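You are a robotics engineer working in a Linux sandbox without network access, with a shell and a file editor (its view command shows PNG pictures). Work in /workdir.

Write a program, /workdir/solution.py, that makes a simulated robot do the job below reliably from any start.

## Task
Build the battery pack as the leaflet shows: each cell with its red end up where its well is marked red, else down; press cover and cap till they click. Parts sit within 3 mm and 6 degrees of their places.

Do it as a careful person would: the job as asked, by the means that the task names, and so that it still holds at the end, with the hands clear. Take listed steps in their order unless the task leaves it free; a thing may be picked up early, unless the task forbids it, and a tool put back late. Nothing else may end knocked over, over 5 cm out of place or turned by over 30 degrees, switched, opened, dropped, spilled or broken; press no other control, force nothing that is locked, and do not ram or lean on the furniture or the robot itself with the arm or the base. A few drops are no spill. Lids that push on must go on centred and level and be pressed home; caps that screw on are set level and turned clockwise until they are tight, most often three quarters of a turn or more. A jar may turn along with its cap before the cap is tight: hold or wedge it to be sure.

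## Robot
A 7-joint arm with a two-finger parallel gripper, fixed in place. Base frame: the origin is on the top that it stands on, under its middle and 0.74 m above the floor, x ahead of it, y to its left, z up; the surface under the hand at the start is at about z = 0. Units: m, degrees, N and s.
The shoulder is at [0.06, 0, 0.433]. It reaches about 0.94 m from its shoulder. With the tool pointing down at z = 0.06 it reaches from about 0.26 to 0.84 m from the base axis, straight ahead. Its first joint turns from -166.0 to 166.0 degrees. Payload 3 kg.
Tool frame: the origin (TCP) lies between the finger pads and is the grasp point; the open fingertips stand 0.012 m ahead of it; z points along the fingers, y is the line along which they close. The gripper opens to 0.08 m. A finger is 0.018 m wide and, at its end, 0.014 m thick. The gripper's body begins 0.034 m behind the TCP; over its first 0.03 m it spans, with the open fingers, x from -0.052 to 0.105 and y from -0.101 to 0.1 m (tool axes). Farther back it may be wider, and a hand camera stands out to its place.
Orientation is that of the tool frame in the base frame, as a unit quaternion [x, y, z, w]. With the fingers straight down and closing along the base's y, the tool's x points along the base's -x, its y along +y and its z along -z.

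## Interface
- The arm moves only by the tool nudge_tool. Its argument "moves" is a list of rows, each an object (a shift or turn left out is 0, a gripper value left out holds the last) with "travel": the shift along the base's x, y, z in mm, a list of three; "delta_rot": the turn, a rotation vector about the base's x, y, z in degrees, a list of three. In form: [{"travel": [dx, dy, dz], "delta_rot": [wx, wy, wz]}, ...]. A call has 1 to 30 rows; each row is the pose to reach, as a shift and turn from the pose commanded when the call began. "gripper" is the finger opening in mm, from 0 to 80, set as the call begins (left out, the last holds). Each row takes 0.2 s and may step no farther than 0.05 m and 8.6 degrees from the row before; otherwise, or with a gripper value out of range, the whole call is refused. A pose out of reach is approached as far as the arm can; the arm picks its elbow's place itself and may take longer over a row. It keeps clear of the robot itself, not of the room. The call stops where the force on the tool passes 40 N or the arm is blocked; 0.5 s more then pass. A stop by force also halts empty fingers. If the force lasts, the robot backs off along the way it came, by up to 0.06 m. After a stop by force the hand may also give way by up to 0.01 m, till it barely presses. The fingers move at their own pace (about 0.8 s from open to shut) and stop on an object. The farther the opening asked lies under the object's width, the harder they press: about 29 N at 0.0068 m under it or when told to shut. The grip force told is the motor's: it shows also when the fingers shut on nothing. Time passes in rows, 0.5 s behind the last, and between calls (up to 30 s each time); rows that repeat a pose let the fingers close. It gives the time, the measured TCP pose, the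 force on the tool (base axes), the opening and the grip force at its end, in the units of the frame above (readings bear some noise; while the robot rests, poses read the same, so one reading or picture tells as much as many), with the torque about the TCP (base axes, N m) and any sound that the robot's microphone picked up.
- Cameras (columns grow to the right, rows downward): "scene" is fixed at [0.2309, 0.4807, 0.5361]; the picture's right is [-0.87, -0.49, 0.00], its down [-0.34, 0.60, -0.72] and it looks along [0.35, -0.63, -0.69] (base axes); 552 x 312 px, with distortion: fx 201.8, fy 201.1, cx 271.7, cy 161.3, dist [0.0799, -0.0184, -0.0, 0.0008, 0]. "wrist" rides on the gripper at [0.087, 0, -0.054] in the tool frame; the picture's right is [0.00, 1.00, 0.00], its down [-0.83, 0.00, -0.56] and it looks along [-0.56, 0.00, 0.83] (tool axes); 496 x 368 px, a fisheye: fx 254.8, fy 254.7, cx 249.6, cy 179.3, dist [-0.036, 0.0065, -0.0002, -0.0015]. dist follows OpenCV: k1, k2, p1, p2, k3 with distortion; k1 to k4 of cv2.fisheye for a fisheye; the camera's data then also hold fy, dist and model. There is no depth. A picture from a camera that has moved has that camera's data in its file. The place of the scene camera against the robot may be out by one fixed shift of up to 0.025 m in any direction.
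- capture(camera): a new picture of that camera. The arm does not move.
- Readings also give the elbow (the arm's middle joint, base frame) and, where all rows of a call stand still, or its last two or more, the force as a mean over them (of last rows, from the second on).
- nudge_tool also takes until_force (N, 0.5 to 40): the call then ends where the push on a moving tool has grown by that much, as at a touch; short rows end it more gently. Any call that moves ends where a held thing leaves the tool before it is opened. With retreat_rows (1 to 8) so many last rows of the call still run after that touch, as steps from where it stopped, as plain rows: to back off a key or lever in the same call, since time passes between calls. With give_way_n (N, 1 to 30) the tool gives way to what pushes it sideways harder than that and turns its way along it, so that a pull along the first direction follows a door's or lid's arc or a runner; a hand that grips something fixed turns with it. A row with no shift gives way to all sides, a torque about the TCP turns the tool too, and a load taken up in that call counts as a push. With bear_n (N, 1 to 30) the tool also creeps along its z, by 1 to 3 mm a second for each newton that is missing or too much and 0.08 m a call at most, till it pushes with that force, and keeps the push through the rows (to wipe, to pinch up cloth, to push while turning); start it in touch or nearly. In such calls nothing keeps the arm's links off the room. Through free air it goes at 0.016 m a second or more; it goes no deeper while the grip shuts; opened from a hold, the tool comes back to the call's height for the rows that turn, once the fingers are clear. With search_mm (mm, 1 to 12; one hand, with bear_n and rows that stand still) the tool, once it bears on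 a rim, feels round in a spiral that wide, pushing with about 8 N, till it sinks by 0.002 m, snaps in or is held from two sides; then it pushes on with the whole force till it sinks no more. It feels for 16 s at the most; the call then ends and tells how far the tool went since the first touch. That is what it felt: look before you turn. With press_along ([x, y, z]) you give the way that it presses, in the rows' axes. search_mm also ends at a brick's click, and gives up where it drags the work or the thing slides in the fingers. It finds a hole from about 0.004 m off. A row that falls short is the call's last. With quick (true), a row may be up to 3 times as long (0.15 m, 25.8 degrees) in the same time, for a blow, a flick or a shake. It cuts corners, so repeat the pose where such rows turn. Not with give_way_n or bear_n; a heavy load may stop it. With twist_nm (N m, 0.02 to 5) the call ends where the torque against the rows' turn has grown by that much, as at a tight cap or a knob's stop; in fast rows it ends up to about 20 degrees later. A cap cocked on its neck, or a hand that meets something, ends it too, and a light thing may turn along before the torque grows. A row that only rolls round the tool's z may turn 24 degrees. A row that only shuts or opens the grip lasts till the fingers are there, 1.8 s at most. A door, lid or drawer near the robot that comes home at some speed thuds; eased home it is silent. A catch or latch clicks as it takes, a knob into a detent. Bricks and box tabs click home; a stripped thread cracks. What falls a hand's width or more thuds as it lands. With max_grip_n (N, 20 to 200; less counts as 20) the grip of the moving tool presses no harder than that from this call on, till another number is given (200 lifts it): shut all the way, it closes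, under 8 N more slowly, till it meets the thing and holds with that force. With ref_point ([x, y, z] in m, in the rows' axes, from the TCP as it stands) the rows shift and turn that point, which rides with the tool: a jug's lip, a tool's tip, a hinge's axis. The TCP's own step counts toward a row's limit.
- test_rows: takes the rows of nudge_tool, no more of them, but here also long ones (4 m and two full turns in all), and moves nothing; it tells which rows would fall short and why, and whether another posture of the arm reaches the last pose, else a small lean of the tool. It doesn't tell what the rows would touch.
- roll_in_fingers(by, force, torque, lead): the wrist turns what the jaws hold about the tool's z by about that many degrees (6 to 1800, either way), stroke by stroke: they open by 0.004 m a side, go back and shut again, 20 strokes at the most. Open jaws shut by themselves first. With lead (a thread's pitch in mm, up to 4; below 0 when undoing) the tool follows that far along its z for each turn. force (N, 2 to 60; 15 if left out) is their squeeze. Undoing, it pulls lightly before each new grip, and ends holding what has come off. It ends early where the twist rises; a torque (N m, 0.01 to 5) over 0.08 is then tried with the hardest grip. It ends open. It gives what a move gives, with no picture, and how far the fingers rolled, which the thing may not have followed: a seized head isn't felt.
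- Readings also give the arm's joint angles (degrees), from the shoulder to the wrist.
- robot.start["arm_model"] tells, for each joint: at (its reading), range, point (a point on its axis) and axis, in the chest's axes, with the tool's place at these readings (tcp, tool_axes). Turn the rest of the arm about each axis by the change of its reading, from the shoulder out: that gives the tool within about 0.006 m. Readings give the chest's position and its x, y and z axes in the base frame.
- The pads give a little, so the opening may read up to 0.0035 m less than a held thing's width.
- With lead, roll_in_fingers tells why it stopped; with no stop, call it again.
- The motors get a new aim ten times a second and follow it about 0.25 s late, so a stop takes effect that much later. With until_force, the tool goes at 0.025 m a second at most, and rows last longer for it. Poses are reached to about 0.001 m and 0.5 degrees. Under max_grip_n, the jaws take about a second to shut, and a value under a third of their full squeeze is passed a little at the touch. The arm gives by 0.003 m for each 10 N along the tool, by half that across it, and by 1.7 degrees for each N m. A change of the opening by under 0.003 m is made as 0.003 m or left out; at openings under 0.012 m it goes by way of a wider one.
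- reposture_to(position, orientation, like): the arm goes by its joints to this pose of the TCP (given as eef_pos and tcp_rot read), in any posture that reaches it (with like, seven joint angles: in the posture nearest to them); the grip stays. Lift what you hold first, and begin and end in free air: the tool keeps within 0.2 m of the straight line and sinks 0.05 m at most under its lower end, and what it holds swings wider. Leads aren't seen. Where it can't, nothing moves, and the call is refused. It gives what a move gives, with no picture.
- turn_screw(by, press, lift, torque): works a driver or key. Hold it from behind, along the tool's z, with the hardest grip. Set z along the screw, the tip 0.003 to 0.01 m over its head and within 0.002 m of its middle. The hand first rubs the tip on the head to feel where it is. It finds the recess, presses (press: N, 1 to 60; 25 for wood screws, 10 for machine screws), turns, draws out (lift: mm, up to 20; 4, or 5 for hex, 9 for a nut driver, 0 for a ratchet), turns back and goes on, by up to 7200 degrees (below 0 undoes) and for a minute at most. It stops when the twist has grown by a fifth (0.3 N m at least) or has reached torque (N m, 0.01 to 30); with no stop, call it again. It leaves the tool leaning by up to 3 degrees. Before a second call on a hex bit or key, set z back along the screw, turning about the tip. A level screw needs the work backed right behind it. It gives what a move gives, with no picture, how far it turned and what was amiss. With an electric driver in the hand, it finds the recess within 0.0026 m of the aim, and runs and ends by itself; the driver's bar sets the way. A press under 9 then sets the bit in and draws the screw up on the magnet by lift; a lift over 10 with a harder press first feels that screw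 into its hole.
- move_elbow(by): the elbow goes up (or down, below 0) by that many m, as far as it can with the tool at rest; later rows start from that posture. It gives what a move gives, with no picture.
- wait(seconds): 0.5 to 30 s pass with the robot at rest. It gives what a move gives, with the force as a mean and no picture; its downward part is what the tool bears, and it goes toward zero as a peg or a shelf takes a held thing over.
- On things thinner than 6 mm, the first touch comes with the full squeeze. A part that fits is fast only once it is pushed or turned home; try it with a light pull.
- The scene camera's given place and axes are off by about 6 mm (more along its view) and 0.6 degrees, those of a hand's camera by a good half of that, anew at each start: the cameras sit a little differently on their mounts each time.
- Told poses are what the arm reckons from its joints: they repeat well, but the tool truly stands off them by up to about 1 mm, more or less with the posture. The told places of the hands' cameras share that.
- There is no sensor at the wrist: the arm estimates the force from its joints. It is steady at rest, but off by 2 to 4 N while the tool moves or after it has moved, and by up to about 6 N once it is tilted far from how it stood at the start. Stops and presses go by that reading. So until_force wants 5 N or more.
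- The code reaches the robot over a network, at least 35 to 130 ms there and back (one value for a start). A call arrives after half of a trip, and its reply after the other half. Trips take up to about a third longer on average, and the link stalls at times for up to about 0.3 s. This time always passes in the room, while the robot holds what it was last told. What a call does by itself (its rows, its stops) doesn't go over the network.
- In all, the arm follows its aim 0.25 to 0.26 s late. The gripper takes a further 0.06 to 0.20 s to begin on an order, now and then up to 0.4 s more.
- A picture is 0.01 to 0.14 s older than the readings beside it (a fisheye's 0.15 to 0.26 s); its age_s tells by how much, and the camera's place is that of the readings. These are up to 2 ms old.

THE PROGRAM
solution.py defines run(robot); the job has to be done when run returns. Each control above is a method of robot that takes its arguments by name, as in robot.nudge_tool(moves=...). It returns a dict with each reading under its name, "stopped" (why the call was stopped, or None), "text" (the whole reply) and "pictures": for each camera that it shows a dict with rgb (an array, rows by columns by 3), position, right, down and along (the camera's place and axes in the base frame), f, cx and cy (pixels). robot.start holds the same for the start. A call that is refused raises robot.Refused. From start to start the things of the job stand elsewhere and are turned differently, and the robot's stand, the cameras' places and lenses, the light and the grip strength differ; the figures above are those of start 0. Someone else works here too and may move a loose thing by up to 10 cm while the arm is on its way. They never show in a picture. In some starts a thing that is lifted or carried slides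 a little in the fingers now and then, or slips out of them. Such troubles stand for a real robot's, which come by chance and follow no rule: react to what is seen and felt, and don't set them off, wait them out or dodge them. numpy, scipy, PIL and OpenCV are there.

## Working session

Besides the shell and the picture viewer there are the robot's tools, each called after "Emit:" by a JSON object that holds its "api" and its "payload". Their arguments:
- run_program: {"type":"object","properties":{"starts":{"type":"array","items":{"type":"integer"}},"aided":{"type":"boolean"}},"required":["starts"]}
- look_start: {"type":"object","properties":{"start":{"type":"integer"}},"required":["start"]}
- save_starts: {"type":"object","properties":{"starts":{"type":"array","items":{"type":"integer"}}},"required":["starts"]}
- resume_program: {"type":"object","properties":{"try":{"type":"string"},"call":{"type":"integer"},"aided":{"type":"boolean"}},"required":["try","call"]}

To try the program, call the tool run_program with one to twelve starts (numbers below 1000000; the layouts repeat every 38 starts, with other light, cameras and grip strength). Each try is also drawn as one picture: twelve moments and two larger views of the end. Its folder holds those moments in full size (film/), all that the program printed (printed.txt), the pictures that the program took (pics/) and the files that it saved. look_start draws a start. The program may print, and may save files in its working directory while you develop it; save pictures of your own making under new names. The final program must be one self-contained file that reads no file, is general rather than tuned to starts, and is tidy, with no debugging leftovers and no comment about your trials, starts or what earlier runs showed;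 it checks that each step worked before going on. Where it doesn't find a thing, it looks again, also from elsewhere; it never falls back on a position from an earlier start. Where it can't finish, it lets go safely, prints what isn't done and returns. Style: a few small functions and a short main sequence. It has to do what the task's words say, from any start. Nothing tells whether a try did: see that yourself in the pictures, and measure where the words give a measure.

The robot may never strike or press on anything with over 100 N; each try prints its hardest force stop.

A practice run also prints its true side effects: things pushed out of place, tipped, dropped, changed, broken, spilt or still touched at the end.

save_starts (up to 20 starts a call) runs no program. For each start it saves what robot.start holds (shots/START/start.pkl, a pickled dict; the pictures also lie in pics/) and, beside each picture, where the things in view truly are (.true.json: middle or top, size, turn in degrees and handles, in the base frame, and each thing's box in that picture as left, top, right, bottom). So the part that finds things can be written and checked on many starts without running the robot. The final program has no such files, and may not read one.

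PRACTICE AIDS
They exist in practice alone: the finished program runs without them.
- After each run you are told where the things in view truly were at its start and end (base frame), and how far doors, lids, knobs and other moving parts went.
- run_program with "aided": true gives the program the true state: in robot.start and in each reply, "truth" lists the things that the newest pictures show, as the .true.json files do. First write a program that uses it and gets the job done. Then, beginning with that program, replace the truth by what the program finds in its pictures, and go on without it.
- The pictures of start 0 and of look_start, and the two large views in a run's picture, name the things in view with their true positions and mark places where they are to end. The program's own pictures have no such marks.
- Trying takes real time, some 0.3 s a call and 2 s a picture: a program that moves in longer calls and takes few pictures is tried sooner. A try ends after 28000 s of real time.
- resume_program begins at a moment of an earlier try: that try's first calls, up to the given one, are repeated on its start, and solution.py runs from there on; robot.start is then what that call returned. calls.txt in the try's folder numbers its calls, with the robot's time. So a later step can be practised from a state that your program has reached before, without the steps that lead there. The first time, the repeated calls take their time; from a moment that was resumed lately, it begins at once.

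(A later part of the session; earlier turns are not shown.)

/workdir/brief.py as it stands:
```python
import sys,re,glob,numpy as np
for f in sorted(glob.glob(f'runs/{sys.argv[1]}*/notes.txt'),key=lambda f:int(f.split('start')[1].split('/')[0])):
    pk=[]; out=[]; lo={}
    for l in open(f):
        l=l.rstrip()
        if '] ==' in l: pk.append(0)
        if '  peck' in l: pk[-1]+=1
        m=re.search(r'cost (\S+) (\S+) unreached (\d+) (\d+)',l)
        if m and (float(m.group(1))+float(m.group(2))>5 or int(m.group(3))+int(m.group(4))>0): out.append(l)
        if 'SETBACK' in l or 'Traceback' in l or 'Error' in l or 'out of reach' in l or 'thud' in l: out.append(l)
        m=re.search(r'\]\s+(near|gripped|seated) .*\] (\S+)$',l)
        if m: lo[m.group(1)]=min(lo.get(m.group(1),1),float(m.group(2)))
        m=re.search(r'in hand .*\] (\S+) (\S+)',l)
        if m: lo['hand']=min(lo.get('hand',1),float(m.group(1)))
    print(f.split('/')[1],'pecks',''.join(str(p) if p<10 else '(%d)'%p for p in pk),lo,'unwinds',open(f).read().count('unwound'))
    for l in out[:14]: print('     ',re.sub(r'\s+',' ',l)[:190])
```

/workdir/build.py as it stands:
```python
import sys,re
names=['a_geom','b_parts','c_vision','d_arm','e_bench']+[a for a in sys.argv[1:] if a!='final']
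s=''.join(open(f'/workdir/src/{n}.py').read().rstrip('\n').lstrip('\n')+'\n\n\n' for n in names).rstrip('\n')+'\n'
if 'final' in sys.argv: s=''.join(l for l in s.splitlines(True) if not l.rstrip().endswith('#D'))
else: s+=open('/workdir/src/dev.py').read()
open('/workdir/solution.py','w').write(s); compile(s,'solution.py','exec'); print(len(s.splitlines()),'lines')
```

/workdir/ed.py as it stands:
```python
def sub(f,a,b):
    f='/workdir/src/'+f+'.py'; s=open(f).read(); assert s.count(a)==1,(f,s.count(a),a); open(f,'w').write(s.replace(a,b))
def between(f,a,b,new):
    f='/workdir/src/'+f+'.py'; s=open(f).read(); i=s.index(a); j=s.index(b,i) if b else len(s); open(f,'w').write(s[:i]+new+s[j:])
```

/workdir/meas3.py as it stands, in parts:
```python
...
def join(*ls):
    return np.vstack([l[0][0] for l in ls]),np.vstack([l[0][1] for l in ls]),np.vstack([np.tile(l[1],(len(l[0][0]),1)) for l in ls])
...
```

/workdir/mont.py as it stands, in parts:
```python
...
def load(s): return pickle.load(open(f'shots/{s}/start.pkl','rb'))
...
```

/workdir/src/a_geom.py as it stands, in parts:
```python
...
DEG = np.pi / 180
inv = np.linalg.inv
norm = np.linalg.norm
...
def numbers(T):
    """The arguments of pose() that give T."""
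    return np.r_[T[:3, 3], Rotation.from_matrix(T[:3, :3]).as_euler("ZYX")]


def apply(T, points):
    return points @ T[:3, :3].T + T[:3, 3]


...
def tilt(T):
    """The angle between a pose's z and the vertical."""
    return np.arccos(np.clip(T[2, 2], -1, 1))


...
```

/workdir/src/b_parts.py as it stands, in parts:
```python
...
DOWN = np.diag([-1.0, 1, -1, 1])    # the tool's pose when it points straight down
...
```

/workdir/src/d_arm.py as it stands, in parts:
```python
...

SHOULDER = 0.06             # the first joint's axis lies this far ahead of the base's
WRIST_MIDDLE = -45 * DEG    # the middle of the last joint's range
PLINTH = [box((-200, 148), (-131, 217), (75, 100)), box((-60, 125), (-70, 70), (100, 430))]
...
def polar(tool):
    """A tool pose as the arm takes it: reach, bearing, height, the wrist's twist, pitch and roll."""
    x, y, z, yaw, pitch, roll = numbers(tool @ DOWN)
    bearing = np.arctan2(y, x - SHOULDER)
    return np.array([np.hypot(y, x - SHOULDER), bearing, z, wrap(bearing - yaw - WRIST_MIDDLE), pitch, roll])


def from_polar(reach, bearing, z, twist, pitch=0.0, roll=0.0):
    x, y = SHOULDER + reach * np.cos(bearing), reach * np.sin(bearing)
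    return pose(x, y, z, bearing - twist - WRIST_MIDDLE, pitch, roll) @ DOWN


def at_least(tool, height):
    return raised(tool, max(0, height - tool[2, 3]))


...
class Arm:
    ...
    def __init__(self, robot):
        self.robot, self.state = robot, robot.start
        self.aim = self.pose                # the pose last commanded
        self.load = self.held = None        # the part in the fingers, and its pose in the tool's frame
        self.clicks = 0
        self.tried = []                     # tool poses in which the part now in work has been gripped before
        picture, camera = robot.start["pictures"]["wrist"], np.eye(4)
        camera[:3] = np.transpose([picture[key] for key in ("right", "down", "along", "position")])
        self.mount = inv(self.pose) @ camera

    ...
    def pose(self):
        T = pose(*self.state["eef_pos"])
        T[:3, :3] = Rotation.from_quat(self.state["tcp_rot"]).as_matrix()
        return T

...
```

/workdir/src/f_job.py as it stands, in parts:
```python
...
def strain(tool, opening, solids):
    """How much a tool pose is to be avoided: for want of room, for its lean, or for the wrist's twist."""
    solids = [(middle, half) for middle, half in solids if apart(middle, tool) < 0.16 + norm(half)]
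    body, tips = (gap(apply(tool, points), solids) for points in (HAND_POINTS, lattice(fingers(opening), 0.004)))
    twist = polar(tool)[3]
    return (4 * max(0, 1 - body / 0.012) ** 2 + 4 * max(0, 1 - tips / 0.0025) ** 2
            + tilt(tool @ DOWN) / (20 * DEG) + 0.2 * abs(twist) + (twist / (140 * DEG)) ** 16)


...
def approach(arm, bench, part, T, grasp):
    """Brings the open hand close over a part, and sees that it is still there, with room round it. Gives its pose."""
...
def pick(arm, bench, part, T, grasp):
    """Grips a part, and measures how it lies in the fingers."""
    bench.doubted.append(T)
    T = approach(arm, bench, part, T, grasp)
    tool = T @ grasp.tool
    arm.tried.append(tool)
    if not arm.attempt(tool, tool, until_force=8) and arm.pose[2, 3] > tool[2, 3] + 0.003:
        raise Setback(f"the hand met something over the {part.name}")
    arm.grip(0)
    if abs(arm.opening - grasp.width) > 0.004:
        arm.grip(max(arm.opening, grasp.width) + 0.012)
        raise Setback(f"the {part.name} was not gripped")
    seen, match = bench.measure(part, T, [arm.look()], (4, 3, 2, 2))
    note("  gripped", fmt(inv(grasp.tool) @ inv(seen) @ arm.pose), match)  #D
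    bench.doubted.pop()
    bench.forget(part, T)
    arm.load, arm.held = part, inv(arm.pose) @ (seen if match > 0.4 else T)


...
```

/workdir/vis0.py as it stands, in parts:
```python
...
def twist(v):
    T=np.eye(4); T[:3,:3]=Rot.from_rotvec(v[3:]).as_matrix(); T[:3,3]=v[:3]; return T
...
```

```bash
cd /workdir; python brief.py 022
```

```text
022_start18 pecks 1111111212(10)1 {'near': 0.74, 'gripped': 0.51, 'hand': 0.61, 'seated': 0.68} unwinds 1
      [25] plan red-up cell [241.5, -1.0, -0.0, 0.0, 0.0, -0.0] grasp [0.0, 0.0, 44.0, 0.0, 45.0, 0.0] cost 2.70 3.66 unreached 4 0 twists [ 45. -14.]
      [50] plan white-up cell [166.3, 194.0, 5.0, 0.0, 0.0, 0.0] grasp [0.0, 0.0, 44.0, 0.0, 45.0, 0.0] cost 2.63 3.45 unreached 2 0 twists [106. 14.]
      [68] plan cap [87.5, 248.1, 0.0, -1.2, 0.0, 0.0] grasp [0.0, 0.0, 15.0, 90.0, 45.0, -0.0] cost 7.39 2.31 unreached 0 0 twists [ 40. -16.]
022_start21 pecks 611111111111 {'near': 0.51, 'gripped': 0.48, 'hand': 0.52, 'seated': 0.6} unwinds 2
      [26] plan red-up cell [194.2, 102.5, -0.0, 0.0, 0.0, -0.0] grasp [0.0, 0.0, 44.0, 0.0, 45.0, 0.0] cost 2.90 3.63 unreached 1 0 twists [82. -6.]
022_start23 pecks 111111111121 {'near': 0.63, 'gripped': 0.6, 'hand': 0.37, 'seated': 0.7} unwinds 1
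      [67] plan cap [0.5, 275.0, -0.0, 131.7, 0.0, 0.0] grasp [0.0, 0.0, 15.0, 0.0, 45.0, 0.0] cost 5.27 2.61 unreached 0 1 twists [ 15. -102.]
022_start24 pecks 111111111131 {'near': 0.74, 'gripped': 0.53, 'hand': 0.58, 'seated': 0.7} unwinds 0
022_start25 pecks 111111111111 {'near': 0.66, 'gripped': 0.54, 'hand': 0.57, 'seated': 0.65} unwinds 1
022_start26 pecks 111111111111 {'near': 0.65, 'gripped': 0.52, 'hand': 0.48, 'seated': 0.68} unwinds 2
022_start27 pecks 11101111111101 {'near': 0.73, 'gripped': 0.37, 'hand': 0.42, 'seated': 0.74} unwinds 3
      [26] mv t=135 {'until_force': 10} err [ 0.2 -0.2 46. ] {'out of reach, approached as far as the arm can': "row 1 (row 1: the arm would meet the robot's body; short by 0.017 m and 0.0 degrees
      [26] SETBACK the arm fell short [263.6, 133.7, 117.0, -90.0, 0.1, 179.8]
      [26] mv t=136 {} err [ 0.1 0. -13.9] {'out of reach, approached as far as the arm can': 'row 1 (row 1: joint 4 at its end (1 is at the shoulder); short by 0.014 m and 0.0 degrees)'} F [-0.9,
      [71] plan cap [157.7, 255.7, -0.0, -136.6, 0.0, 0.0] grasp [0.0, 0.0, 15.0, 0.0, -15.0, 0.0] cost 4.95 0.99 unreached 0 0 twists [-109. 70.]
      [73] mv t=386 {'until_force': 8} err [ 0.2 0.3 14.9] {'out of reach, approached as far as the arm can': "row 1 (row 1: the arm would meet the robot's body; short by 0.015 m and 0.0 degrees)"
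      [73] SETBACK the hand met something over the cap [158.1, 255.4, 29.9, 43.6, 15.1, 180.0]
      [76] plan cap [157.7, 255.8, 0.0, 43.5, 0.0, 0.0] grasp [0.0, 0.0, 15.0, 0.0, 45.0, 0.0] cost 6.42 2.49 unreached 1 0 twists [71. 70.]
022_start28 pecks 03111121111203 {'near': 0.71, 'gripped': 0.42, 'hand': 0.37, 'seated': 0.72} unwinds 2
      [12] SETBACK the spacer slipped from the fingers [409.6, 249.1, 118.1, 179.7, -0.5, -180.0]
      [74] mv t=396 {'until_force': 10} err [ 0.7 -0.1 6.3] {'out of reach, approached as far as the arm can': 'row 3 (row 3: joint 4, 6 at its end (1 is at the shoulder); short by 0.006 m and 0.0
      [74] SETBACK the arm fell short [264.3, 81.2, 43.3, -162.2, 0.2, -180.0]
      [74] mv t=400 {} err [-83.7 -32.2 -34.6] {'out of reach, approached as far as the arm can': 'row 3 (row 3: joint 5, 6 at its end (1 is at the shoulder); short by 0.01 m and 1.0 degrees)'} F 
      [74] mv t=404 {'gripper': 80} err [-15.4 -5.4 42.6] {'out of reach, approached as far as the arm can': 'row 12 (row 12: joint 6, 7 at its end (1 is at the shoulder); short by 0.002 m and 4.0
      [74] SETBACK the arm fell short [379.1, 127.6, 202.6, -87.1, 0.6, -179.7]
      [74] mv t=405 {} err [ -1.2 -0.2 -36.1] {'out of reach, approached as far as the arm can': 'row 1 (row 1: joint 6, 7 at its end (1 is at the shoulder); short by 0.036 m and 0.0 degrees)'} F 
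      [74] mv t=406 {} err [-70.2 -28.1 -71.8] {'out of reach, approached as far as the arm can': 'row 1 (row 1: joint 6, 7 at its end (1 is at the shoulder); short by 0.034 m and 1.0 degrees)'} F
      [77] plan cap [263.3, 81.0, 0.0, -71.7, 0.0, 0.0] grasp [0.0, 0.0, 15.0, 90.0, 15.0, 0.0] cost 1.46 0.79 unreached 3 0 twists [ 48. -12.]
022_start29 pecks 111111111111 {'near': 0.7, 'gripped': 0.57, 'hand': 0.67, 'seated': 0.71} unwinds 1
022_start30 pecks 111111111111 {'near': 0.74, 'gripped': 0.54, 'hand': 0.56, 'seated': 0.6} unwinds 1
      [67] plan cap [154.0, 232.9, -0.0, -42.9, 0.0, 0.0] grasp [0.0, 0.0, 15.0, 90.0, 45.0, -0.0] cost 15.62 2.32 unreached 4 0 twists [ 66. -20.]
```

```bash
cd /workdir; grep -h "unw" runs/022*/notes.txt | cut -c1-90 | paste - - ; grep -v "  seen" runs/022_start28/notes.txt | cut -c1-250 | sed -n '/\[7[0-9]\] == cap/,$p' | head -20; python - <<'E'
import pickle
d=pickle.load(open('shots/0/start.pkl','rb'))
m=d['arm_model']; print(m if not isinstance(m,dict) else '\n'.join(f'{k}: {v}' for k,v in m.items()))
E
```

```text
[9]   unwinding [-21.9, -11.0, 55.7, 151.6, 16.2, 35.6, -56.7]	[9]   unwound [31.0, -6.6, 0.8, 152.1, 0.3, 34.2, -45.3]
[9]   unwinding [-9.2, -10.5, 53.7, 151.5, 14.5, 35.6, -55.3]	[9]   unwound [40.4, -6.5, 2.3, 151.9, 0.0, 34.5, -44.7]
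[46]   unwinding [-22.1, -15.2, 67.0, 150.9, 23.1, 37.6, -61.8]	[46]   unwound [39.8, -6.6, 2.4, 152.2, 0.9, 34.3, -45.8]
[9]   unwinding [-23.4, -14.0, 64.4, 151.3, 21.6, 36.8, -60.6]	[9]   unwound [35.9, -6.5, 2.6, 152.0, 0.4, 34.4, -45.3]
[35]   unwinding [-34.3, -15.8, 68.3, 151.1, 24.4, 37.4, -62.4]	[35]   unwound [31.6, -6.5, -0.8, 151.9, -0.2, 34.5, -44.9]
[20]   unwinding [-40.6, -20.6, 74.5, 150.4, 31.9, 40.0, -67.7]	[20]   unwound [28.5, -6.5, 2.0, 151.9, 0.1, 34.8, -45.0]
[67]   unwinding [-53.4, -35.4, 82.1, 148.4, 49.3, 49.3, -80.0]	[67]   unwound [22.9, -6.5, 2.0, 152.1, 0.3, 34.2, -45.0]
[20]   unwinding [-34.2, -15.6, 67.8, 151.1, 24.3, 37.3, -62.2]	[20]   unwound [28.4, -6.5, 2.3, 152.1, 0.1, 34.2, -45.0]
[65]   unwinding [-102.5, 10.8, 125.4, 151.7, -15.2, 35.5, -34.0]	[65]   unwound [22.1, -6.5, 2.9, 151.9, 0.1, 34.6, -45.2]
[71]   unwinding [99.9, -26.2, -78.9, 149.6, -39.4, 43.0, -16.8]	[71]   unwound [25.4, -6.5, -0.4, 151.9, -0.3, 34.7, -44.5]
[9]   unwinding [-25.7, -15.0, 66.4, 151.0, 22.9, 37.4, -61.7]	[9]   unwound [37.2, -6.5, 0.7, 151.9, 0.7, 34.6, -45.6]
[74]   unwinding [-24.5, 25.2, 56.2, 137.8, 140.1, -33.0, -209.3]	[74]   unwound [17.3, -6.5, 4.7, 151.9, 0.9, 34.7, -45.9]
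[9]   unwinding [-25.7, -11.5, 57.2, 151.5, 16.9, 35.8, -57.4]	[9]   unwound [28.2, -6.5, 1.2, 152.0, 0.5, 34.6, -45.6]
[9]   unwinding [-29.9, -12.6, 61.3, 151.3, 18.6, 36.2, -58.4]	[9]   unwound [28.5, -6.5, 0.5, 151.9, 0.1, 34.6, -44.9]
[73] == cap [26.0, 0.0, 60.5]
[73]   plan cap [263.2, 80.8, -0.0, -71.9, 0.0, 0.0] grasp [0.0, 0.0, 15.0, 90.0, 0.0, 0.0] cost 0.17 0.04 unreached 0 0 twists [ 49. -12.]
[74]    mv t=396 {'until_force': 10} err [ 0.7 -0.1  6.3]  {'out of reach, approached as far as the arm can': 'row 3 (row 3: joint 4, 6 at its end (1 is at the shoulder); short by 0.006 m and 0.0 degrees)'} F [0.5, 2.0, -0.1] w 59.40 0.20
[74] SETBACK the arm fell short [264.3, 81.2, 43.3, -162.2, 0.2, -180.0]
[74]    mv t=400 {} err [-83.7 -32.2 -34.6]  {'out of reach, approached as far as the arm can': 'row 3 (row 3: joint 5, 6 at its end (1 is at the shoulder); short by 0.01 m and 1.0 degrees)'} F [1.2, 2.1, -0.8] w 59.40 0.00
[74]    mv t=404 {'gripper': 80} err [-15.4  -5.4  42.6]  {'out of reach, approached as far as the arm can': 'row 12 (row 12: joint 6, 7 at its end (1 is at the shoulder); short by 0.002 m and 4.0 degrees)'} F [-0.3, 0.7, 0.5] w 79.90 0.00
[74] SETBACK the arm fell short [379.1, 127.6, 202.6, -87.1, 0.6, -179.7]
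[74]    mv t=405 {} err [ -1.2  -0.2 -36.1]  {'out of reach, approached as far as the arm can': 'row 1 (row 1: joint 6, 7 at its end (1 is at the shoulder); short by 0.036 m and 0.0 degrees)'} F [-0.3, 1.8, -1.1] w 79.90 0.10
[74]    mv t=406 {} err [-70.2 -28.1 -71.8]  {'out of reach, approached as far as the arm can': 'row 1 (row 1: joint 6, 7 at its end (1 is at the shoulder); short by 0.034 m and 1.0 degrees)'} F [-1.7, 2.1, 0.4] w 79.90 0.20
[74]   unwinding [-24.5, 25.2, 56.2, 137.8, 140.1, -33.0, -209.3]
[74]   unwound [17.3, -6.5, 4.7, 151.9, 0.9, 34.7, -45.9]
[77] == cap [26.0, 0.0, 60.5]
[77]   plan cap [263.3, 81.0, 0.0, -71.7, 0.0, 0.0] grasp [0.0, 0.0, 15.0, 90.0, 15.0, 0.0] cost 1.46 0.79 unreached 3 0 twists [ 48. -12.]
[79]   near [264.0, 81.7, 0.0, -72.0, 0.0, 0.0] 0.94
[79]    mv t=440 {'gripper': 0.0} err [-0.3 -0.1  0.3]   F [0.0, 1.7, -0.3] w 40.20 39.60
[80]   gripped [0.3, 0.1, -0.2, 0.7, -0.1, -0.1] 0.79
[81]   in hand [ 0.4 -0.2  0.6  0. ] 0.81 0.90 
[81]   track cover [0.7, -1.0, 32.0, -0.1] 0.49
[81]    mv t=449 {'until_force': 6} err [ 0.  -0.   4.8] TOUCH  F [-0.3, 1.0, 1.2] w 40.20 39.70
[81]   peck [0. 0.] [-0.   0.  11.3] False
at: [6.54, -5.52, 3.96, 137.22, 0.52, 48.21, 10.05]
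range: [[-164.0, 164.0], [-99.0, 99.0], [-164.0, 164.0], [6.0, 174.0], [-164.0, 164.0], [-33.0, 179.0], [-209.0, 119.0]]
point: [[0.06, 0.0, 0.0], [0.06, 0.0, 0.0], [0.0298, -0.0035, 0.3146], [0.1105, 0.0115, 0.3225], [0.4466, 0.0724, 0.1286], [0.4466, 0.0724, 0.1286], [0.5334, 0.0879, 0.0218]]
axis: [[0.0, 0.0, 1.0], [-0.1138, 0.9935, 0.0], [-0.0956, -0.011, 0.9954], [-0.1818, 0.9833, -0.0066], [0.735, 0.1314, -0.6653], [-0.1758, 0.9844, 0.0002], [0.0015, 0.0005, -1.0]]
slides: [False, False, False, False, False, False, False]
tcp: [0.5336, 0.0879, -0.0782]
tool_axes: [[-1.0, -0.0014, -0.0015], [-0.0014, 1.0, 0.0005], [0.0015, 0.0005, -1.0]]
```

```bash
cd /workdir; python - <<'E'
from ed import *
sub('d_arm','''SHOULDER = 0.06             # the first joint's axis lies this far ahead of the base's
''','''SHOULDER = np.array([0.06, 0, 0.433])
''')
sub('d_arm','''    x, y, z, yaw, pitch, roll = numbers(tool @ DOWN)
    bearing = np.arctan2(y, x - SHOULDER)
    return np.array([np.hypot(y, x - SHOULDER), bearing,''','''    x, y, z, yaw, pitch, roll = numbers(pose(-SHOULDER[0]) @ tool @ DOWN)
    bearing = np.arctan2(y, x)
    return np.array([np.hypot(y, x), bearing,''')
sub('d_arm','x, y = SHOULDER + reach','x, y = SHOULDER[0] + reach')
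sub('d_arm','''def at_least(''','''def cramp(tool):
    """How much nearer to the shoulder a tool pose brings the wrist than the folded elbow allows."""
    shoulder = apply(inv(tool), SHOULDER)
    return max(0, 0.213 - np.hypot(norm(shoulder[:2]) - 0.088, shoulder[2] + 0.207))


def at_least(''')
sub('f_job','''            + tilt(tool @ DOWN) / (20 * DEG) + 0.2 * abs(twist) + (twist / (140 * DEG)) ** 16)''','''            + tilt(tool @ DOWN) / (20 * DEG) + 0.2 * abs(twist) + (twist / (140 * DEG)) ** 16
            + (cramp(at_least(tool, 0.13)) / 0.025) ** 2)''')
sub('f_job','''for want of room, for its lean, or for the wrist's twist."""''','''for want of room, for its lean, for the wrist's twist or cramp."""''')
sub('f_job','''    bench.doubted.append(T)
    T = approach(arm, bench, part, T, grasp)
    tool = T @ grasp.tool
    arm.tried.append(tool)
''','''    bench.doubted.append(T)
    arm.tried.append(T @ grasp.tool)
    T = approach(arm, bench, part, T, grasp)
    tool = T @ grasp.tool
''')
sub('d_arm','tool poses in which the part now in work has been gripped before','tool poses that have been tried on the part now in work')
E
python build.py f_job; python - <<'E'
import pickle,glob,numpy as np
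print({tuple(np.round(pickle.load(open(f,'rb'))['chest position'],2)) for f in glob.glob('/workdir/shots/*/start.pkl')}, {tuple(np.round(pickle.load(open(f,'rb'))['arm_model']['point'][0],2)) for f in glob.glob('/workdir/shots/*/start.pkl')})
E
```

```text
1094 lines
{(np.float64(0.0), np.float64(0.0), np.float64(0.43))} {(np.float64(0.06), np.float64(0.0), np.float64(0.0))}
```

Emit:
{"api": "run_program", "payload": {"starts": [31,32,33,34,35,36,37,0,2,6,8,7], "aided": true}}

```text
start 31: the program ran to its end; ended at 380 s after 284 calls; force stops 0; side effects: none; picture: runs/023_start31/film.png
truly, at the start (base frame, m): cell spacer middle [0.1, 0.328, 0.026], turned -113.0 degrees; battery cell middle [0.235, 0.259, 0.027], turned 156.0 degrees; battery cell middle [0.258, 0.308, 0.027], turned 156.0 degrees; battery cell middle [0.348, 0.192, 0.022], turned 172.0 degrees; battery cell middle [0.284, 0.237, 0.027], turned 156.0 degrees; battery cell middle [0.529, 0.048, 0.027], turned 163.0 degrees; battery cell middle [0.717, 0.232, 0.022], turned -23.0 degrees; battery cell middle [0.544, 0.099, 0.027], turned 163.0 degrees; battery cell middle [0.651, 0.186, 0.022], turned 66.0 degrees; link board middle [0.437, 0.342, 0.023], turned -127.0 degrees; battery cover middle [0.658, 0.338, 0.036], turned 82.0 degrees; terminal cap middle [0.437, 0.065, 0.008], turned -37.0 degrees; cell stand middle [0.271, 0.273, 0.009], turned -24.0 degrees; battery pack leaflet middle [0.478, 0.523, 0.133], turned 0.0 degrees
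truly, at the end (base frame, m): battery cover middle [0.461, 0.199, 0.068], turned 0.0 degrees; terminal cap middle [0.487, 0.199, 0.1], turned 0.0 degrees; battery case middle [0.463, 0.199, 0.021], turned 0.0 degrees; cell stand middle [0.562, 0.066, 0.009], turned -17.0 degrees; cell stand middle [0.271, 0.273, 0.009], turned -24.0 degrees; battery pack leaflet middle [0.478, 0.523, 0.133], turned 0.0 degrees; upper drill shell middle [0.853, 0.22, 0.015], turned 0.0 degrees
The battery pack is built.

start 32: the program ran to its end; ended at 1063 s after 573 calls; force stops 0; side effects: none; picture: runs/023_start32/film.png
truly, at the start (base frame, m): cell spacer middle [0.321, 0.089, 0.026], turned 36.0 degrees; battery cell middle [0.229, 0.078, 0.022], turned -34.0 degrees; battery cell middle [0.081, 0.27, 0.027], turned -167.0 degrees; battery cell middle [0.304, 0.356, 0.022], turned -78.0 degrees; battery cell middle [0.146, 0.23, 0.027], turned -167.0 degrees; battery cell middle [0.452, 0.16, 0.027], turned 172.0 degrees; battery cell middle [0.419, -0.025, 0.022], turned 145.0 degrees; battery cell middle [0.46, 0.213, 0.027], turned 172.0 degrees; battery cell middle [0.594, 0.196, 0.022], turned -50.0 degrees; link board middle [0.126, 0.367, 0.023], turned -13.0 degrees; battery cover middle [0.529, 0.387, 0.036], turned 13.0 degrees; terminal cap middle [-0.019, 0.409, 0.008], turned 39.0 degrees; battery case middle [0.313, 0.25, 0.021], turned 0.0 degrees; battery pack leaflet middle [0.236, 0.552, 0.133], turned -1.0 degrees; cell stand middle [0.483, 0.182, 0.009], turned -8.0 degrees; cell stand middle [0.113, 0.25, 0.009], turned 13.0 degrees
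truly, at the end (base frame, m): cell spacer middle [0.31, 0.249, 0.04], turned -180.0 degrees; battery cell middle [0.296, 0.235, 0.035], turned 27.0 degrees; battery cell middle [0.323, 0.235, 0.036], turned -167.0 degrees; battery cell middle [0.27, 0.261, 0.036], turned -48.0 degrees; battery cell middle [0.144, 0.211, 0.028], turned 164.0 degrees; battery cell middle [0.297, 0.261, 0.036], turned -158.0 degrees; battery cell middle [0.349, 0.235, 0.036], turned -124.0 degrees; battery cell middle [0.27, 0.236, 0.035], turned 130.0 degrees; battery cell middle [0.323, 0.261, 0.036], turned -20.0 degrees; link board middle [0.126, 0.367, 0.023], turned -13.0 degrees; battery cover middle [0.529, 0.387, 0.036], turned 13.0 degrees; terminal cap middle [-0.019, 0.409, 0.008], turned 39.0 degrees; battery case middle [0.312, 0.249, 0.021], turned 0.0 degrees; cell stand middle [0.482, 0.182, 0.009], turned -8.0 degrees; cell stand middle [0.113, 0.25, 0.009], turned 13.0 degrees; battery pack leaflet middle [0.236, 0.552, 0.133], turned -1.0 degrees
Trying again, as the white-up cell slipped from the fingers.
Trying again, as the white-up cell is no longer where it was.
Trying again, as the white-up cell is not where it was seen.
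Trying again, as the arm fell short.
Trying again, as the arm fell short.
Trying again, as the arm fell short.
Trying again, as the arm fell short.
Trying again, as the white-up cell is not where it was seen.
Trying again, as the white-up cell slipped from the fingers.
Trying again, as the white-up cell is no longer where it was.
Trying again, as no white-up cell was found.
Trying again, as the white-up cell is no longer where it was.
Trying again, as no white-up cell was found.
Trying again, as the hand can't get at the white-up cell.
Trying again, as the hand can't get at the white-up cell.
Stopped, as the white-up cell could not be put in. Still to be put in: cover, link board, white-up cell, cap.

start 33: the program ran to its end; ended at 385 s after 304 calls; force stops 0; side effects: none; picture: runs/023_start33/film.png
truly, at the start (base frame, m): cell spacer middle [0.232, 0.378, 0.026], turned 172.0 degrees; battery cell middle [0.276, 0.084, 0.022], turned -69.0 degrees; battery cell middle [0.245, 0.248, 0.027], turned 162.0 degrees; battery cell middle [0.334, 0.354, 0.022], turned -176.0 degrees; battery cell middle [0.28, 0.181, 0.027], turned 162.0 degrees; battery cell middle [0.574, 0.109, 0.027], turned -175.0 degrees; battery cell middle [0.731, 0.261, 0.022], turned -62.0 degrees; battery cell middle [0.569, 0.163, 0.027], turned -175.0 degrees; battery cell middle [0.665, 0.374, 0.022], turned -91.0 degrees; link board middle [0.549, 0.359, 0.023], turned -17.0 degrees; battery cover middle [0.452, 0.089, 0.036], turned 73.0 degrees; terminal cap middle [0.137, 0.301, 0.008], turned -85.0 degrees; cell stand middle [0.599, 0.139, 0.009], turned 5.0 degrees; battery case middle [0.463, 0.25, 0.021], turned 0.0 degrees; cell stand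 middle [0.262, 0.215, 0.009], turned -18.0 degrees
truly, at the end (base frame, m): battery cover middle [0.461, 0.25, 0.068], turned 0.0 degrees; terminal cap middle [0.487, 0.25, 0.1], turned 180.0 degrees; battery case middle [0.463, 0.25, 0.021], turned 0.0 degrees; cell stand middle [0.598, 0.139, 0.009], turned 5.0 degrees; cell stand middle [0.262, 0.214, 0.009], turned -17.0 degrees; battery pack leaflet middle [0.46, 0.574, 0.133], turned 0.0 degrees; upper drill shell middle [0.853, 0.271, 0.015], turned 0.0 degrees
Trying again, as the link board is not where it was seen.
The battery pack is built.

start 34: the program ran to its end; ended at 388 s after 306 calls; force stops 0; side effects: none; picture: runs/023_start34/film.png
truly, at the start (base frame, m): cell spacer middle [0.423, 0.08, 0.026], turned -136.0 degrees; battery cell middle [0.254, -0.064, 0.022], turned -114.0 degrees; battery cell middle [0.322, 0.021, 0.027], turned 135.0 degrees; battery cell middle [0.518, -0.019, 0.022], turned 75.0 degrees; battery cell middle [0.322, -0.056, 0.027], turned 135.0 degrees; battery cell middle [0.478, -0.334, 0.027], turned 149.0 degrees; battery cell middle [0.567, -0.226, 0.022], turned -169.0 degrees; battery cell middle [0.506, -0.288, 0.027], turned 149.0 degrees; battery cell middle [0.651, -0.294, 0.022], turned 144.0 degrees; link board middle [0.248, 0.105, 0.023], turned -54.0 degrees; battery cover middle [0.643, -0.109, 0.036], turned -169.0 degrees; terminal cap middle [0.38, -0.195, 0.008], turned 163.0 degrees; cell stand middle [0.515, -0.325, 0.009], turned -31.0 degrees; battery case middle [0.468, -0.115, 0.021], turned -45.0 degrees; upper drill shell middle [0.759, -0.377, 0.015], turned -45.0 degrees; cell stand middle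 [0.322, -0.018, 0.009], turned -45.0 degrees
truly, at the end (base frame, m): battery cover middle [0.467, -0.114, 0.068], turned -45.0 degrees; terminal cap middle [0.485, -0.133, 0.1], turned 135.0 degrees; battery case middle [0.468, -0.116, 0.021], turned -45.0 degrees; cell stand middle [0.514, -0.325, 0.009], turned -31.0 degrees; cell stand middle [0.322, -0.018, 0.009], turned -45.0 degrees; battery pack leaflet middle [0.696, 0.116, 0.133], turned -45.0 degrees; upper drill shell middle [0.759, -0.377, 0.015], turned -45.0 degrees
Trying again, as the red-up cell is not where it was seen.
The battery pack is built.

start 35: the program ran to its end; ended at 371 s after 285 calls; force stops 1, the hardest at 40 N; side effects: none; picture: runs/023_start35/film.png
truly, at the start (base frame, m): cell spacer middle [0.27, 0.381, 0.026], turned 152.0 degrees; battery cell middle [0.344, 0.104, 0.027], turned 175.0 degrees; battery cell middle [0.349, 0.157, 0.027], turned 175.0 degrees; battery cell middle [0.254, 0.178, 0.022], turned 79.0 degrees; battery cell middle [0.398, 0.099, 0.027], turned 175.0 degrees; battery cell middle [0.559, 0.176, 0.027], turned 167.0 degrees; battery cell middle [0.472, 0.003, 0.022], turned -131.0 degrees; battery cell middle [0.571, 0.229, 0.027], turned 167.0 degrees; battery cell middle [0.607, 0.31, 0.022], turned -171.0 degrees; link board middle [0.404, 0.404, 0.023], turned 13.0 degrees; battery cover middle [0.524, 0.388, 0.036], turned 85.0 degrees; terminal cap middle [0.212, 0.498, 0.008], turned -141.0 degrees; battery case middle [0.413, 0.25, 0.021], turned 0.0 degrees; battery pack leaflet middle [0.476, 0.572, 0.133], turned -3.0 degrees; cell stand middle [0.374, 0.128, 0.009], turned -5.0 degrees
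truly, at the end (base frame, m): battery cover middle [0.41, 0.249, 0.068], turned 1.0 degrees; terminal cap middle [0.436, 0.249, 0.1], turned -179.0 degrees; battery case middle [0.413, 0.249, 0.021], turned 0.0 degrees; cell stand middle [0.373, 0.128, 0.009], turned -5.0 degrees; cell stand middle [0.591, 0.196, 0.009], turned -13.0 degrees; battery pack leaflet middle [0.476, 0.572, 0.133], turned -3.0 degrees; upper drill shell middle [0.803, 0.27, 0.015], turned 0.0 degrees
The battery pack is built.

start 36: the program ran to its end; ended at 377 s after 299 calls; force stops 0; side effects: none; picture: runs/023_start36/film.png
truly, at the start (base frame, m): cell spacer middle [0.204, 0.341, 0.026], turned -1.0 degrees; battery cell middle [0.399, 0.093, 0.022], turned 62.0 degrees; battery cell middle [0.261, 0.204, 0.027], turned -179.0 degrees; battery cell middle [0.334, 0.246, 0.022], turned -53.0 degrees; battery cell middle [0.316, 0.151, 0.027], turned -179.0 degrees; battery cell middle [0.628, 0.151, 0.027], turned 169.0 degrees; battery cell middle [0.635, 0.045, 0.022], turned 141.0 degrees; battery cell middle [0.638, 0.204, 0.027], turned 169.0 degrees; battery cell middle [0.556, 0.322, 0.022], turned 110.0 degrees; link board middle [0.458, 0.323, 0.023], turned -177.0 degrees; battery cover middle [0.535, 0.015, 0.036], turned 111.0 degrees; terminal cap middle [0.354, 0.341, 0.008], turned 86.0 degrees; battery case middle [0.463, 0.2, 0.021], turned 0.0 degrees; cell stand middle [0.66, 0.172, 0.009], turned -11.0 degrees
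truly, at the end (base frame, m): battery cover middle [0.46, 0.2, 0.068], turned 1.0 degrees; terminal cap middle [0.486, 0.2, 0.1], turned 0.0 degrees; battery case middle [0.462, 0.2, 0.021], turned 0.0 degrees; cell stand middle [0.659, 0.172, 0.009], turned -11.0 degrees; cell stand middle [0.289, 0.178, 0.009], turned 1.0 degrees; battery pack leaflet middle [0.46, 0.524, 0.133], turned 0.0 degrees; upper drill shell middle [0.853, 0.22, 0.015], turned 0.0 degrees
Trying again, as the spacer is not where it was seen.
The battery pack is built.

start 37: the program ran to its end; ended at 357 s after 281 calls; force stops 0; side effects: none; picture: runs/023_start37/film.png
truly, at the start (base frame, m): cell spacer middle [0.358, 0.328, 0.026], turned -119.0 degrees; battery cell middle [0.366, 0.01, 0.027], turned -147.0 degrees; battery cell middle [0.336, 0.056, 0.027], turned -147.0 degrees; battery cell middle [0.348, 0.163, 0.022], turned 122.0 degrees; battery cell middle [0.411, 0.04, 0.027], turned -147.0 degrees; battery cell middle [0.602, 0.006, 0.027], turned -143.0 degrees; battery cell middle [0.705, 0.032, 0.022], turned -113.0 degrees; battery cell middle [0.569, 0.05, 0.027], turned -143.0 degrees; battery cell middle [0.66, 0.178, 0.022], turned 178.0 degrees; link board middle [0.549, 0.358, 0.023], turned 105.0 degrees; battery cover middle [0.695, 0.345, 0.036], turned 30.0 degrees; terminal cap middle [0.22, 0.279, 0.008], turned -114.0 degrees; cell stand middle [0.374, 0.048, 0.009], turned 33.0 degrees; cell stand middle [0.607, 0.044, 0.009], turned 37.0 degrees
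truly, at the end (base frame, m): battery cover middle [0.461, 0.199, 0.068], turned 0.0 degrees; terminal cap middle [0.487, 0.199, 0.1], turned 179.0 degrees; battery case middle [0.463, 0.199, 0.021], turned 0.0 degrees; cell stand middle [0.373, 0.048, 0.009], turned 33.0 degrees; cell stand middle [0.607, 0.044, 0.009], turned 37.0 degrees; battery pack leaflet middle [0.481, 0.529, 0.133], turned 0.0 degrees; upper drill shell middle [0.853, 0.221, 0.015], turned 0.0 degrees
The battery pack is built.

start 0: the program ran to its end; ended at 362 s after 287 calls; force stops 0; side effects: none; picture: runs/023_start0/film.png
truly, at the start (base frame, m): cell spacer middle [0.26, 0.076, 0.026], turned 151.0 degrees; battery cell middle [0.209, 0.213, 0.027], turned 178.0 degrees; battery cell middle [0.211, 0.267, 0.027], turned 178.0 degrees; battery cell middle [0.302, 0.41, 0.022], turned -150.0 degrees; battery cell middle [0.263, 0.21, 0.027], turned 178.0 degrees; battery cell middle [0.531, 0.103, 0.027], turned 178.0 degrees; battery cell middle [0.658, 0.228, 0.022], turned 109.0 degrees; battery cell middle [0.533, 0.157, 0.027], turned 178.0 degrees; battery cell middle [0.538, 0.397, 0.022], turned -161.0 degrees; link board middle [0.302, 0.338, 0.023], turned -6.0 degrees; battery cover middle [0.64, 0.42, 0.036], turned -93.0 degrees; terminal cap middle [0.411, 0.143, 0.008], turned 35.0 degrees; cell stand middle [0.559, 0.129, 0.009], turned -2.0 degrees; battery case middle [0.413, 0.25, 0.021], turned 0.0 degrees
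truly, at the end (base frame, m): battery cover middle [0.411, 0.249, 0.068], turned 0.0 degrees; terminal cap middle [0.437, 0.249, 0.1], turned -180.0 degrees; battery case middle [0.413, 0.249, 0.021], turned 0.0 degrees; cell stand middle [0.558, 0.129, 0.009], turned -2.0 degrees; cell stand middle [0.237, 0.238, 0.009], turned -2.0 degrees; battery pack leaflet middle [0.354, 0.579, 0.133], turned 0.0 degrees; upper drill shell middle [0.803, 0.27, 0.015], turned 0.0 degrees
The battery pack is built.

start 2: the program ran to its end; ended at 369 s after 286 calls; force stops 0; side effects: none; picture: runs/023_start2/film.png
truly, at the start (base frame, m): cell spacer middle [0.172, 0.322, 0.026], turned 80.0 degrees; battery cell middle [0.409, 0.076, 0.022], turned -147.0 degrees; battery cell middle [0.229, 0.218, 0.027], turned 169.0 degrees; battery cell middle [0.487, 0.101, 0.022], turned 96.0 degrees; battery cell middle [0.271, 0.154, 0.027], turned 169.0 degrees; battery cell middle [0.589, 0.03, 0.027], turned -173.0 degrees; battery cell middle [0.591, 0.231, 0.022], turned -6.0 degrees; battery cell middle [0.583, 0.084, 0.027], turned -173.0 degrees; battery cell middle [0.717, 0.179, 0.022], turned 98.0 degrees; link board middle [0.497, 0.351, 0.023], turned -159.0 degrees; battery cover middle [0.664, 0.328, 0.036], turned -48.0 degrees; terminal cap middle [0.34, 0.292, 0.008], turned 165.0 degrees; cell stand middle [0.613, 0.06, 0.009], turned 7.0 degrees; battery case middle [0.463, 0.2, 0.021], turned 0.0 degrees; cell stand middle [0.25, 0.186, 0.009], turned -11.0 degrees
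truly, at the end (base frame, m): battery cover middle [0.461, 0.199, 0.068], turned 0.0 degrees; terminal cap middle [0.487, 0.199, 0.1], turned 180.0 degrees; battery case middle [0.463, 0.199, 0.021], turned 0.0 degrees; cell stand middle [0.612, 0.06, 0.009], turned 7.0 degrees; cell stand middle [0.25, 0.186, 0.009], turned -12.0 degrees; battery pack leaflet middle [0.473, 0.524, 0.133], turned -1.0 degrees; upper drill shell middle [0.853, 0.22, 0.015], turned 0.0 degrees
The battery pack is built.

start 6: the program ran to its end; ended at 544 s after 530 calls; force stops 0; side effects: none; picture: runs/023_start6/film.png
truly, at the start (base frame, m): cell spacer middle [0.294, 0.301, 0.026], turned 33.0 degrees; battery cell middle [0.216, 0.044, 0.022], turned -179.0 degrees; battery cell middle [0.226, 0.187, 0.027], turned -177.0 degrees; battery cell middle [0.425, 0.29, 0.022], turned -149.0 degrees; battery cell middle [0.283, 0.135, 0.027], turned -177.0 degrees; battery cell middle [0.538, 0.039, 0.027], turned -165.0 degrees; battery cell middle [0.65, 0.152, 0.022], turned 62.0 degrees; battery cell middle [0.523, 0.091, 0.027], turned -165.0 degrees; battery cell middle [0.704, 0.142, 0.022], turned -172.0 degrees; link board middle [0.428, 0.362, 0.023], turned -18.0 degrees; battery cover middle [0.616, 0.325, 0.036], turned 31.0 degrees; terminal cap middle [0.177, 0.328, 0.008], turned -19.0 degrees; cell stand middle [0.556, 0.072, 0.009], turned 15.0 degrees; battery case middle [0.463, 0.2, 0.021], turned 0.0 degrees
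truly, at the end (base frame, m): cell spacer middle [0.46, 0.2, 0.04], turned 0.0 degrees; battery cell middle [0.216, 0.044, 0.022], turned -179.0 degrees; battery cell middle [0.226, 0.187, 0.027], turned -177.0 degrees; battery cell middle [0.477, 0.273, 0.011], turned -100.0 degrees; battery cell middle [0.283, 0.135, 0.027], turned -177.0 degrees; battery cell middle [0.538, 0.039, 0.027], turned -165.0 degrees; battery cell middle [0.65, 0.152, 0.022], turned 62.0 degrees; battery cell middle [0.523, 0.091, 0.027], turned -165.0 degrees; battery cell middle [0.704, 0.142, 0.022], turned -172.0 degrees; link board middle [0.428, 0.362, 0.023], turned -18.0 degrees; battery cover middle [0.616, 0.325, 0.036], turned 31.0 degrees; terminal cap middle [0.177, 0.328, 0.008], turned -19.0 degrees; battery case middle [0.463, 0.2, 0.021], turned 0.0 degrees; cell stand middle [0.255, 0.161, 0.009], turned 3.0 degrees; cell stand middle [0.556, 0.072, 0.009], turned 15.0 degrees; battery pack leaflet middle [0.499, 0.523, 0.133], turned 2.0 degrees
Trying again, as the red-up cell slipped from the fingers.
Trying again, as the hand can't get at the red-up cell.
Trying again, as the hand can't get at the red-up cell.
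Trying again, as the hand can't get at the red-up cell.
Trying again, as the hand can't get at the red-up cell.
Trying again, as the hand can't get at the red-up cell.
Trying again, as the hand can't get at the red-up cell.
Trying again, as the hand can't get at the red-up cell.
Trying again, as the hand can't get at the red-up cell.
Trying again, as the hand can't get at the red-up cell.
Trying again, as the hand can't get at the red-up cell.
Trying again, as the hand can't get at the red-up cell.
Trying again, as the hand can't get at the red-up cell.
Trying again, as the hand can't get at the red-up cell.
Trying again, as the hand can't get at the red-up cell.
Trying again, as the hand can't get at the red-up cell.
Trying again, as the hand can't get at the red-up cell.
Trying again, as the hand can't get at the red-up cell.
Stopped, as the red-up cell could not be put in. Still to be put in: cover, link board, red-up cell, white-up cell, cap.

start 8: the program ran to its end; ended at 722 s after 1149 calls; force stops 0; side effects: none; picture: runs/023_start8/film.png
truly, at the start (base frame, m): cell spacer middle [-0.004, 0.506, 0.026], turned -142.0 degrees; battery cell middle [0.074, 0.311, 0.022], turned -135.0 degrees; battery cell middle [0.189, 0.329, 0.027], turned -146.0 degrees; battery cell middle [0.062, 0.401, 0.022], turned 58.0 degrees; battery cell middle [0.264, 0.315, 0.027], turned -146.0 degrees; battery cell middle [0.33, 0.545, 0.027], turned -125.0 degrees; battery cell middle [0.487, 0.573, 0.022], turned -62.0 degrees; battery cell middle [0.286, 0.576, 0.027], turned -125.0 degrees; battery cell middle [0.195, 0.658, 0.022], turned 30.0 degrees; link board middle [0.124, 0.61, 0.023], turned -7.0 degrees; battery cover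 middle [0.277, 0.746, 0.036], turned 130.0 degrees; terminal cap middle [-0.139, 0.295, 0.008], turned -8.0 degrees; battery case middle [0.186, 0.468, 0.021], turned 45.0 degrees; cell stand middle [0.226, 0.322, 0.009], turned 34.0 degrees; battery pack leaflet middle [0.032, 0.77, 0.133], turned 45.0 degrees
truly, at the end (base frame, m): cell spacer middle [0.185, 0.466, 0.04], turned -135.0 degrees; battery cell middle [0.186, 0.448, 0.035], turned -120.0 degrees; battery cell middle [0.166, 0.43, 0.035], turned -161.0 degrees; battery cell middle [0.149, 0.447, 0.036], turned 104.0 degrees; battery cell middle [0.268, 0.323, 0.03], turned -147.0 degrees; battery cell middle [0.204, 0.466, 0.036], turned -109.0 degrees; battery cell middle [0.222, 0.485, 0.036], turned 12.0 degrees; battery cell middle [0.167, 0.466, 0.036], turned -109.0 degrees; battery cell middle [0.185, 0.484, 0.036], turned 46.0 degrees; link board middle [0.124, 0.61, 0.023], turned -7.0 degrees; battery cover middle [0.277, 0.746, 0.036], turned 130.0 degrees; terminal cap middle [-0.139, 0.295, 0.008], turned -8.0 degrees; cell stand middle [0.226, 0.322, 0.009], turned 34.0 degrees; battery case middle [0.186, 0.468, 0.021], turned 45.0 degrees; cell stand middle [0.323, 0.582, 0.009], turned 55.0 degrees
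Trying again, as the white-up cell slipped from the fingers.
Trying again, as the white-up cell is no longer where it was.
Trying again, as the hand can't get at the white-up cell.
Trying again, as the hand can't get at the white-up cell.
Trying again, as the hand can't get at the white-up cell.
Trying again, as the hand can't get at the white-up cell.
Trying again, as the hand can't get at the white-up cell.
Trying again, as the hand can't get at the white-up cell.
Trying again, as the hand can't get at the white-up cell.
Trying again, as the hand can't get at the white-up cell.
Trying again, as the hand can't get at the white-up cell.
Trying again, as the hand can't get at the white-up cell.
Trying again, as the hand can't get at the white-up cell.
Trying again, as the hand can't get at the white-up cell.
Trying again, as the hand can't get at the white-up cell.
Stopped, as the white-up cell could not be put in. Still to be put in: cover, link board, white-up cell, cap.

start 7: the program ran to its end; ended at 750 s after 655 calls; force stops 0; side effects: none; picture: runs/023_start7/film.png
truly, at the start (base frame, m): cell spacer middle [0.579, 0.261, 0.026], turned 136.0 degrees; battery cell middle [0.356, 0.199, 0.022], turned -13.0 degrees; battery cell middle [0.3, 0.095, 0.027], turned 39.0 degrees; battery cell middle [0.487, -0.02, 0.022], turned 37.0 degrees; battery cell middle [0.224, 0.103, 0.027], turned 39.0 degrees; battery cell middle [0.172, -0.089, 0.027], turned 15.0 degrees; battery cell middle [0.097, -0.225, 0.022], turned 36.0 degrees; battery cell middle [0.186, -0.142, 0.027], turned 15.0 degrees; battery cell middle [0.172, -0.246, 0.022], turned 30.0 degrees; link board middle [0.391, -0.124, 0.023], turned 61.0 degrees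; battery cover middle [0.244, -0.273, 0.036], turned 51.0 degrees; terminal cap middle [0.611, 0.053, 0.008], turned -120.0 degrees; cell stand middle [0.262, 0.099, 0.009], turned -141.0 degrees; battery case middle [0.309, -0.044, 0.021], turned -135.0 degrees
truly, at the end (base frame, m): battery cover middle [0.31, -0.043, 0.068], turned -135.0 degrees; terminal cap middle [0.292, -0.061, 0.1], turned -136.0 degrees; battery case middle [0.309, -0.045, 0.021], turned -135.0 degrees; cell stand middle [0.153, -0.122, 0.009], turned -165.0 degrees; cell stand middle [0.262, 0.099, 0.009], turned -141.0 degrees; battery pack leaflet middle [0.54, -0.271, 0.133], turned -135.0 degrees; upper drill shell middle [0.048, -0.335, 0.015], turned -135.0 degrees
Trying again, as the spacer is no longer where it was.
Trying again, as the hand can't get at the red-up cell.
Trying again, as the hand met something over the cover.
Trying again, as the cover did not go in.
The battery pack is built.
```

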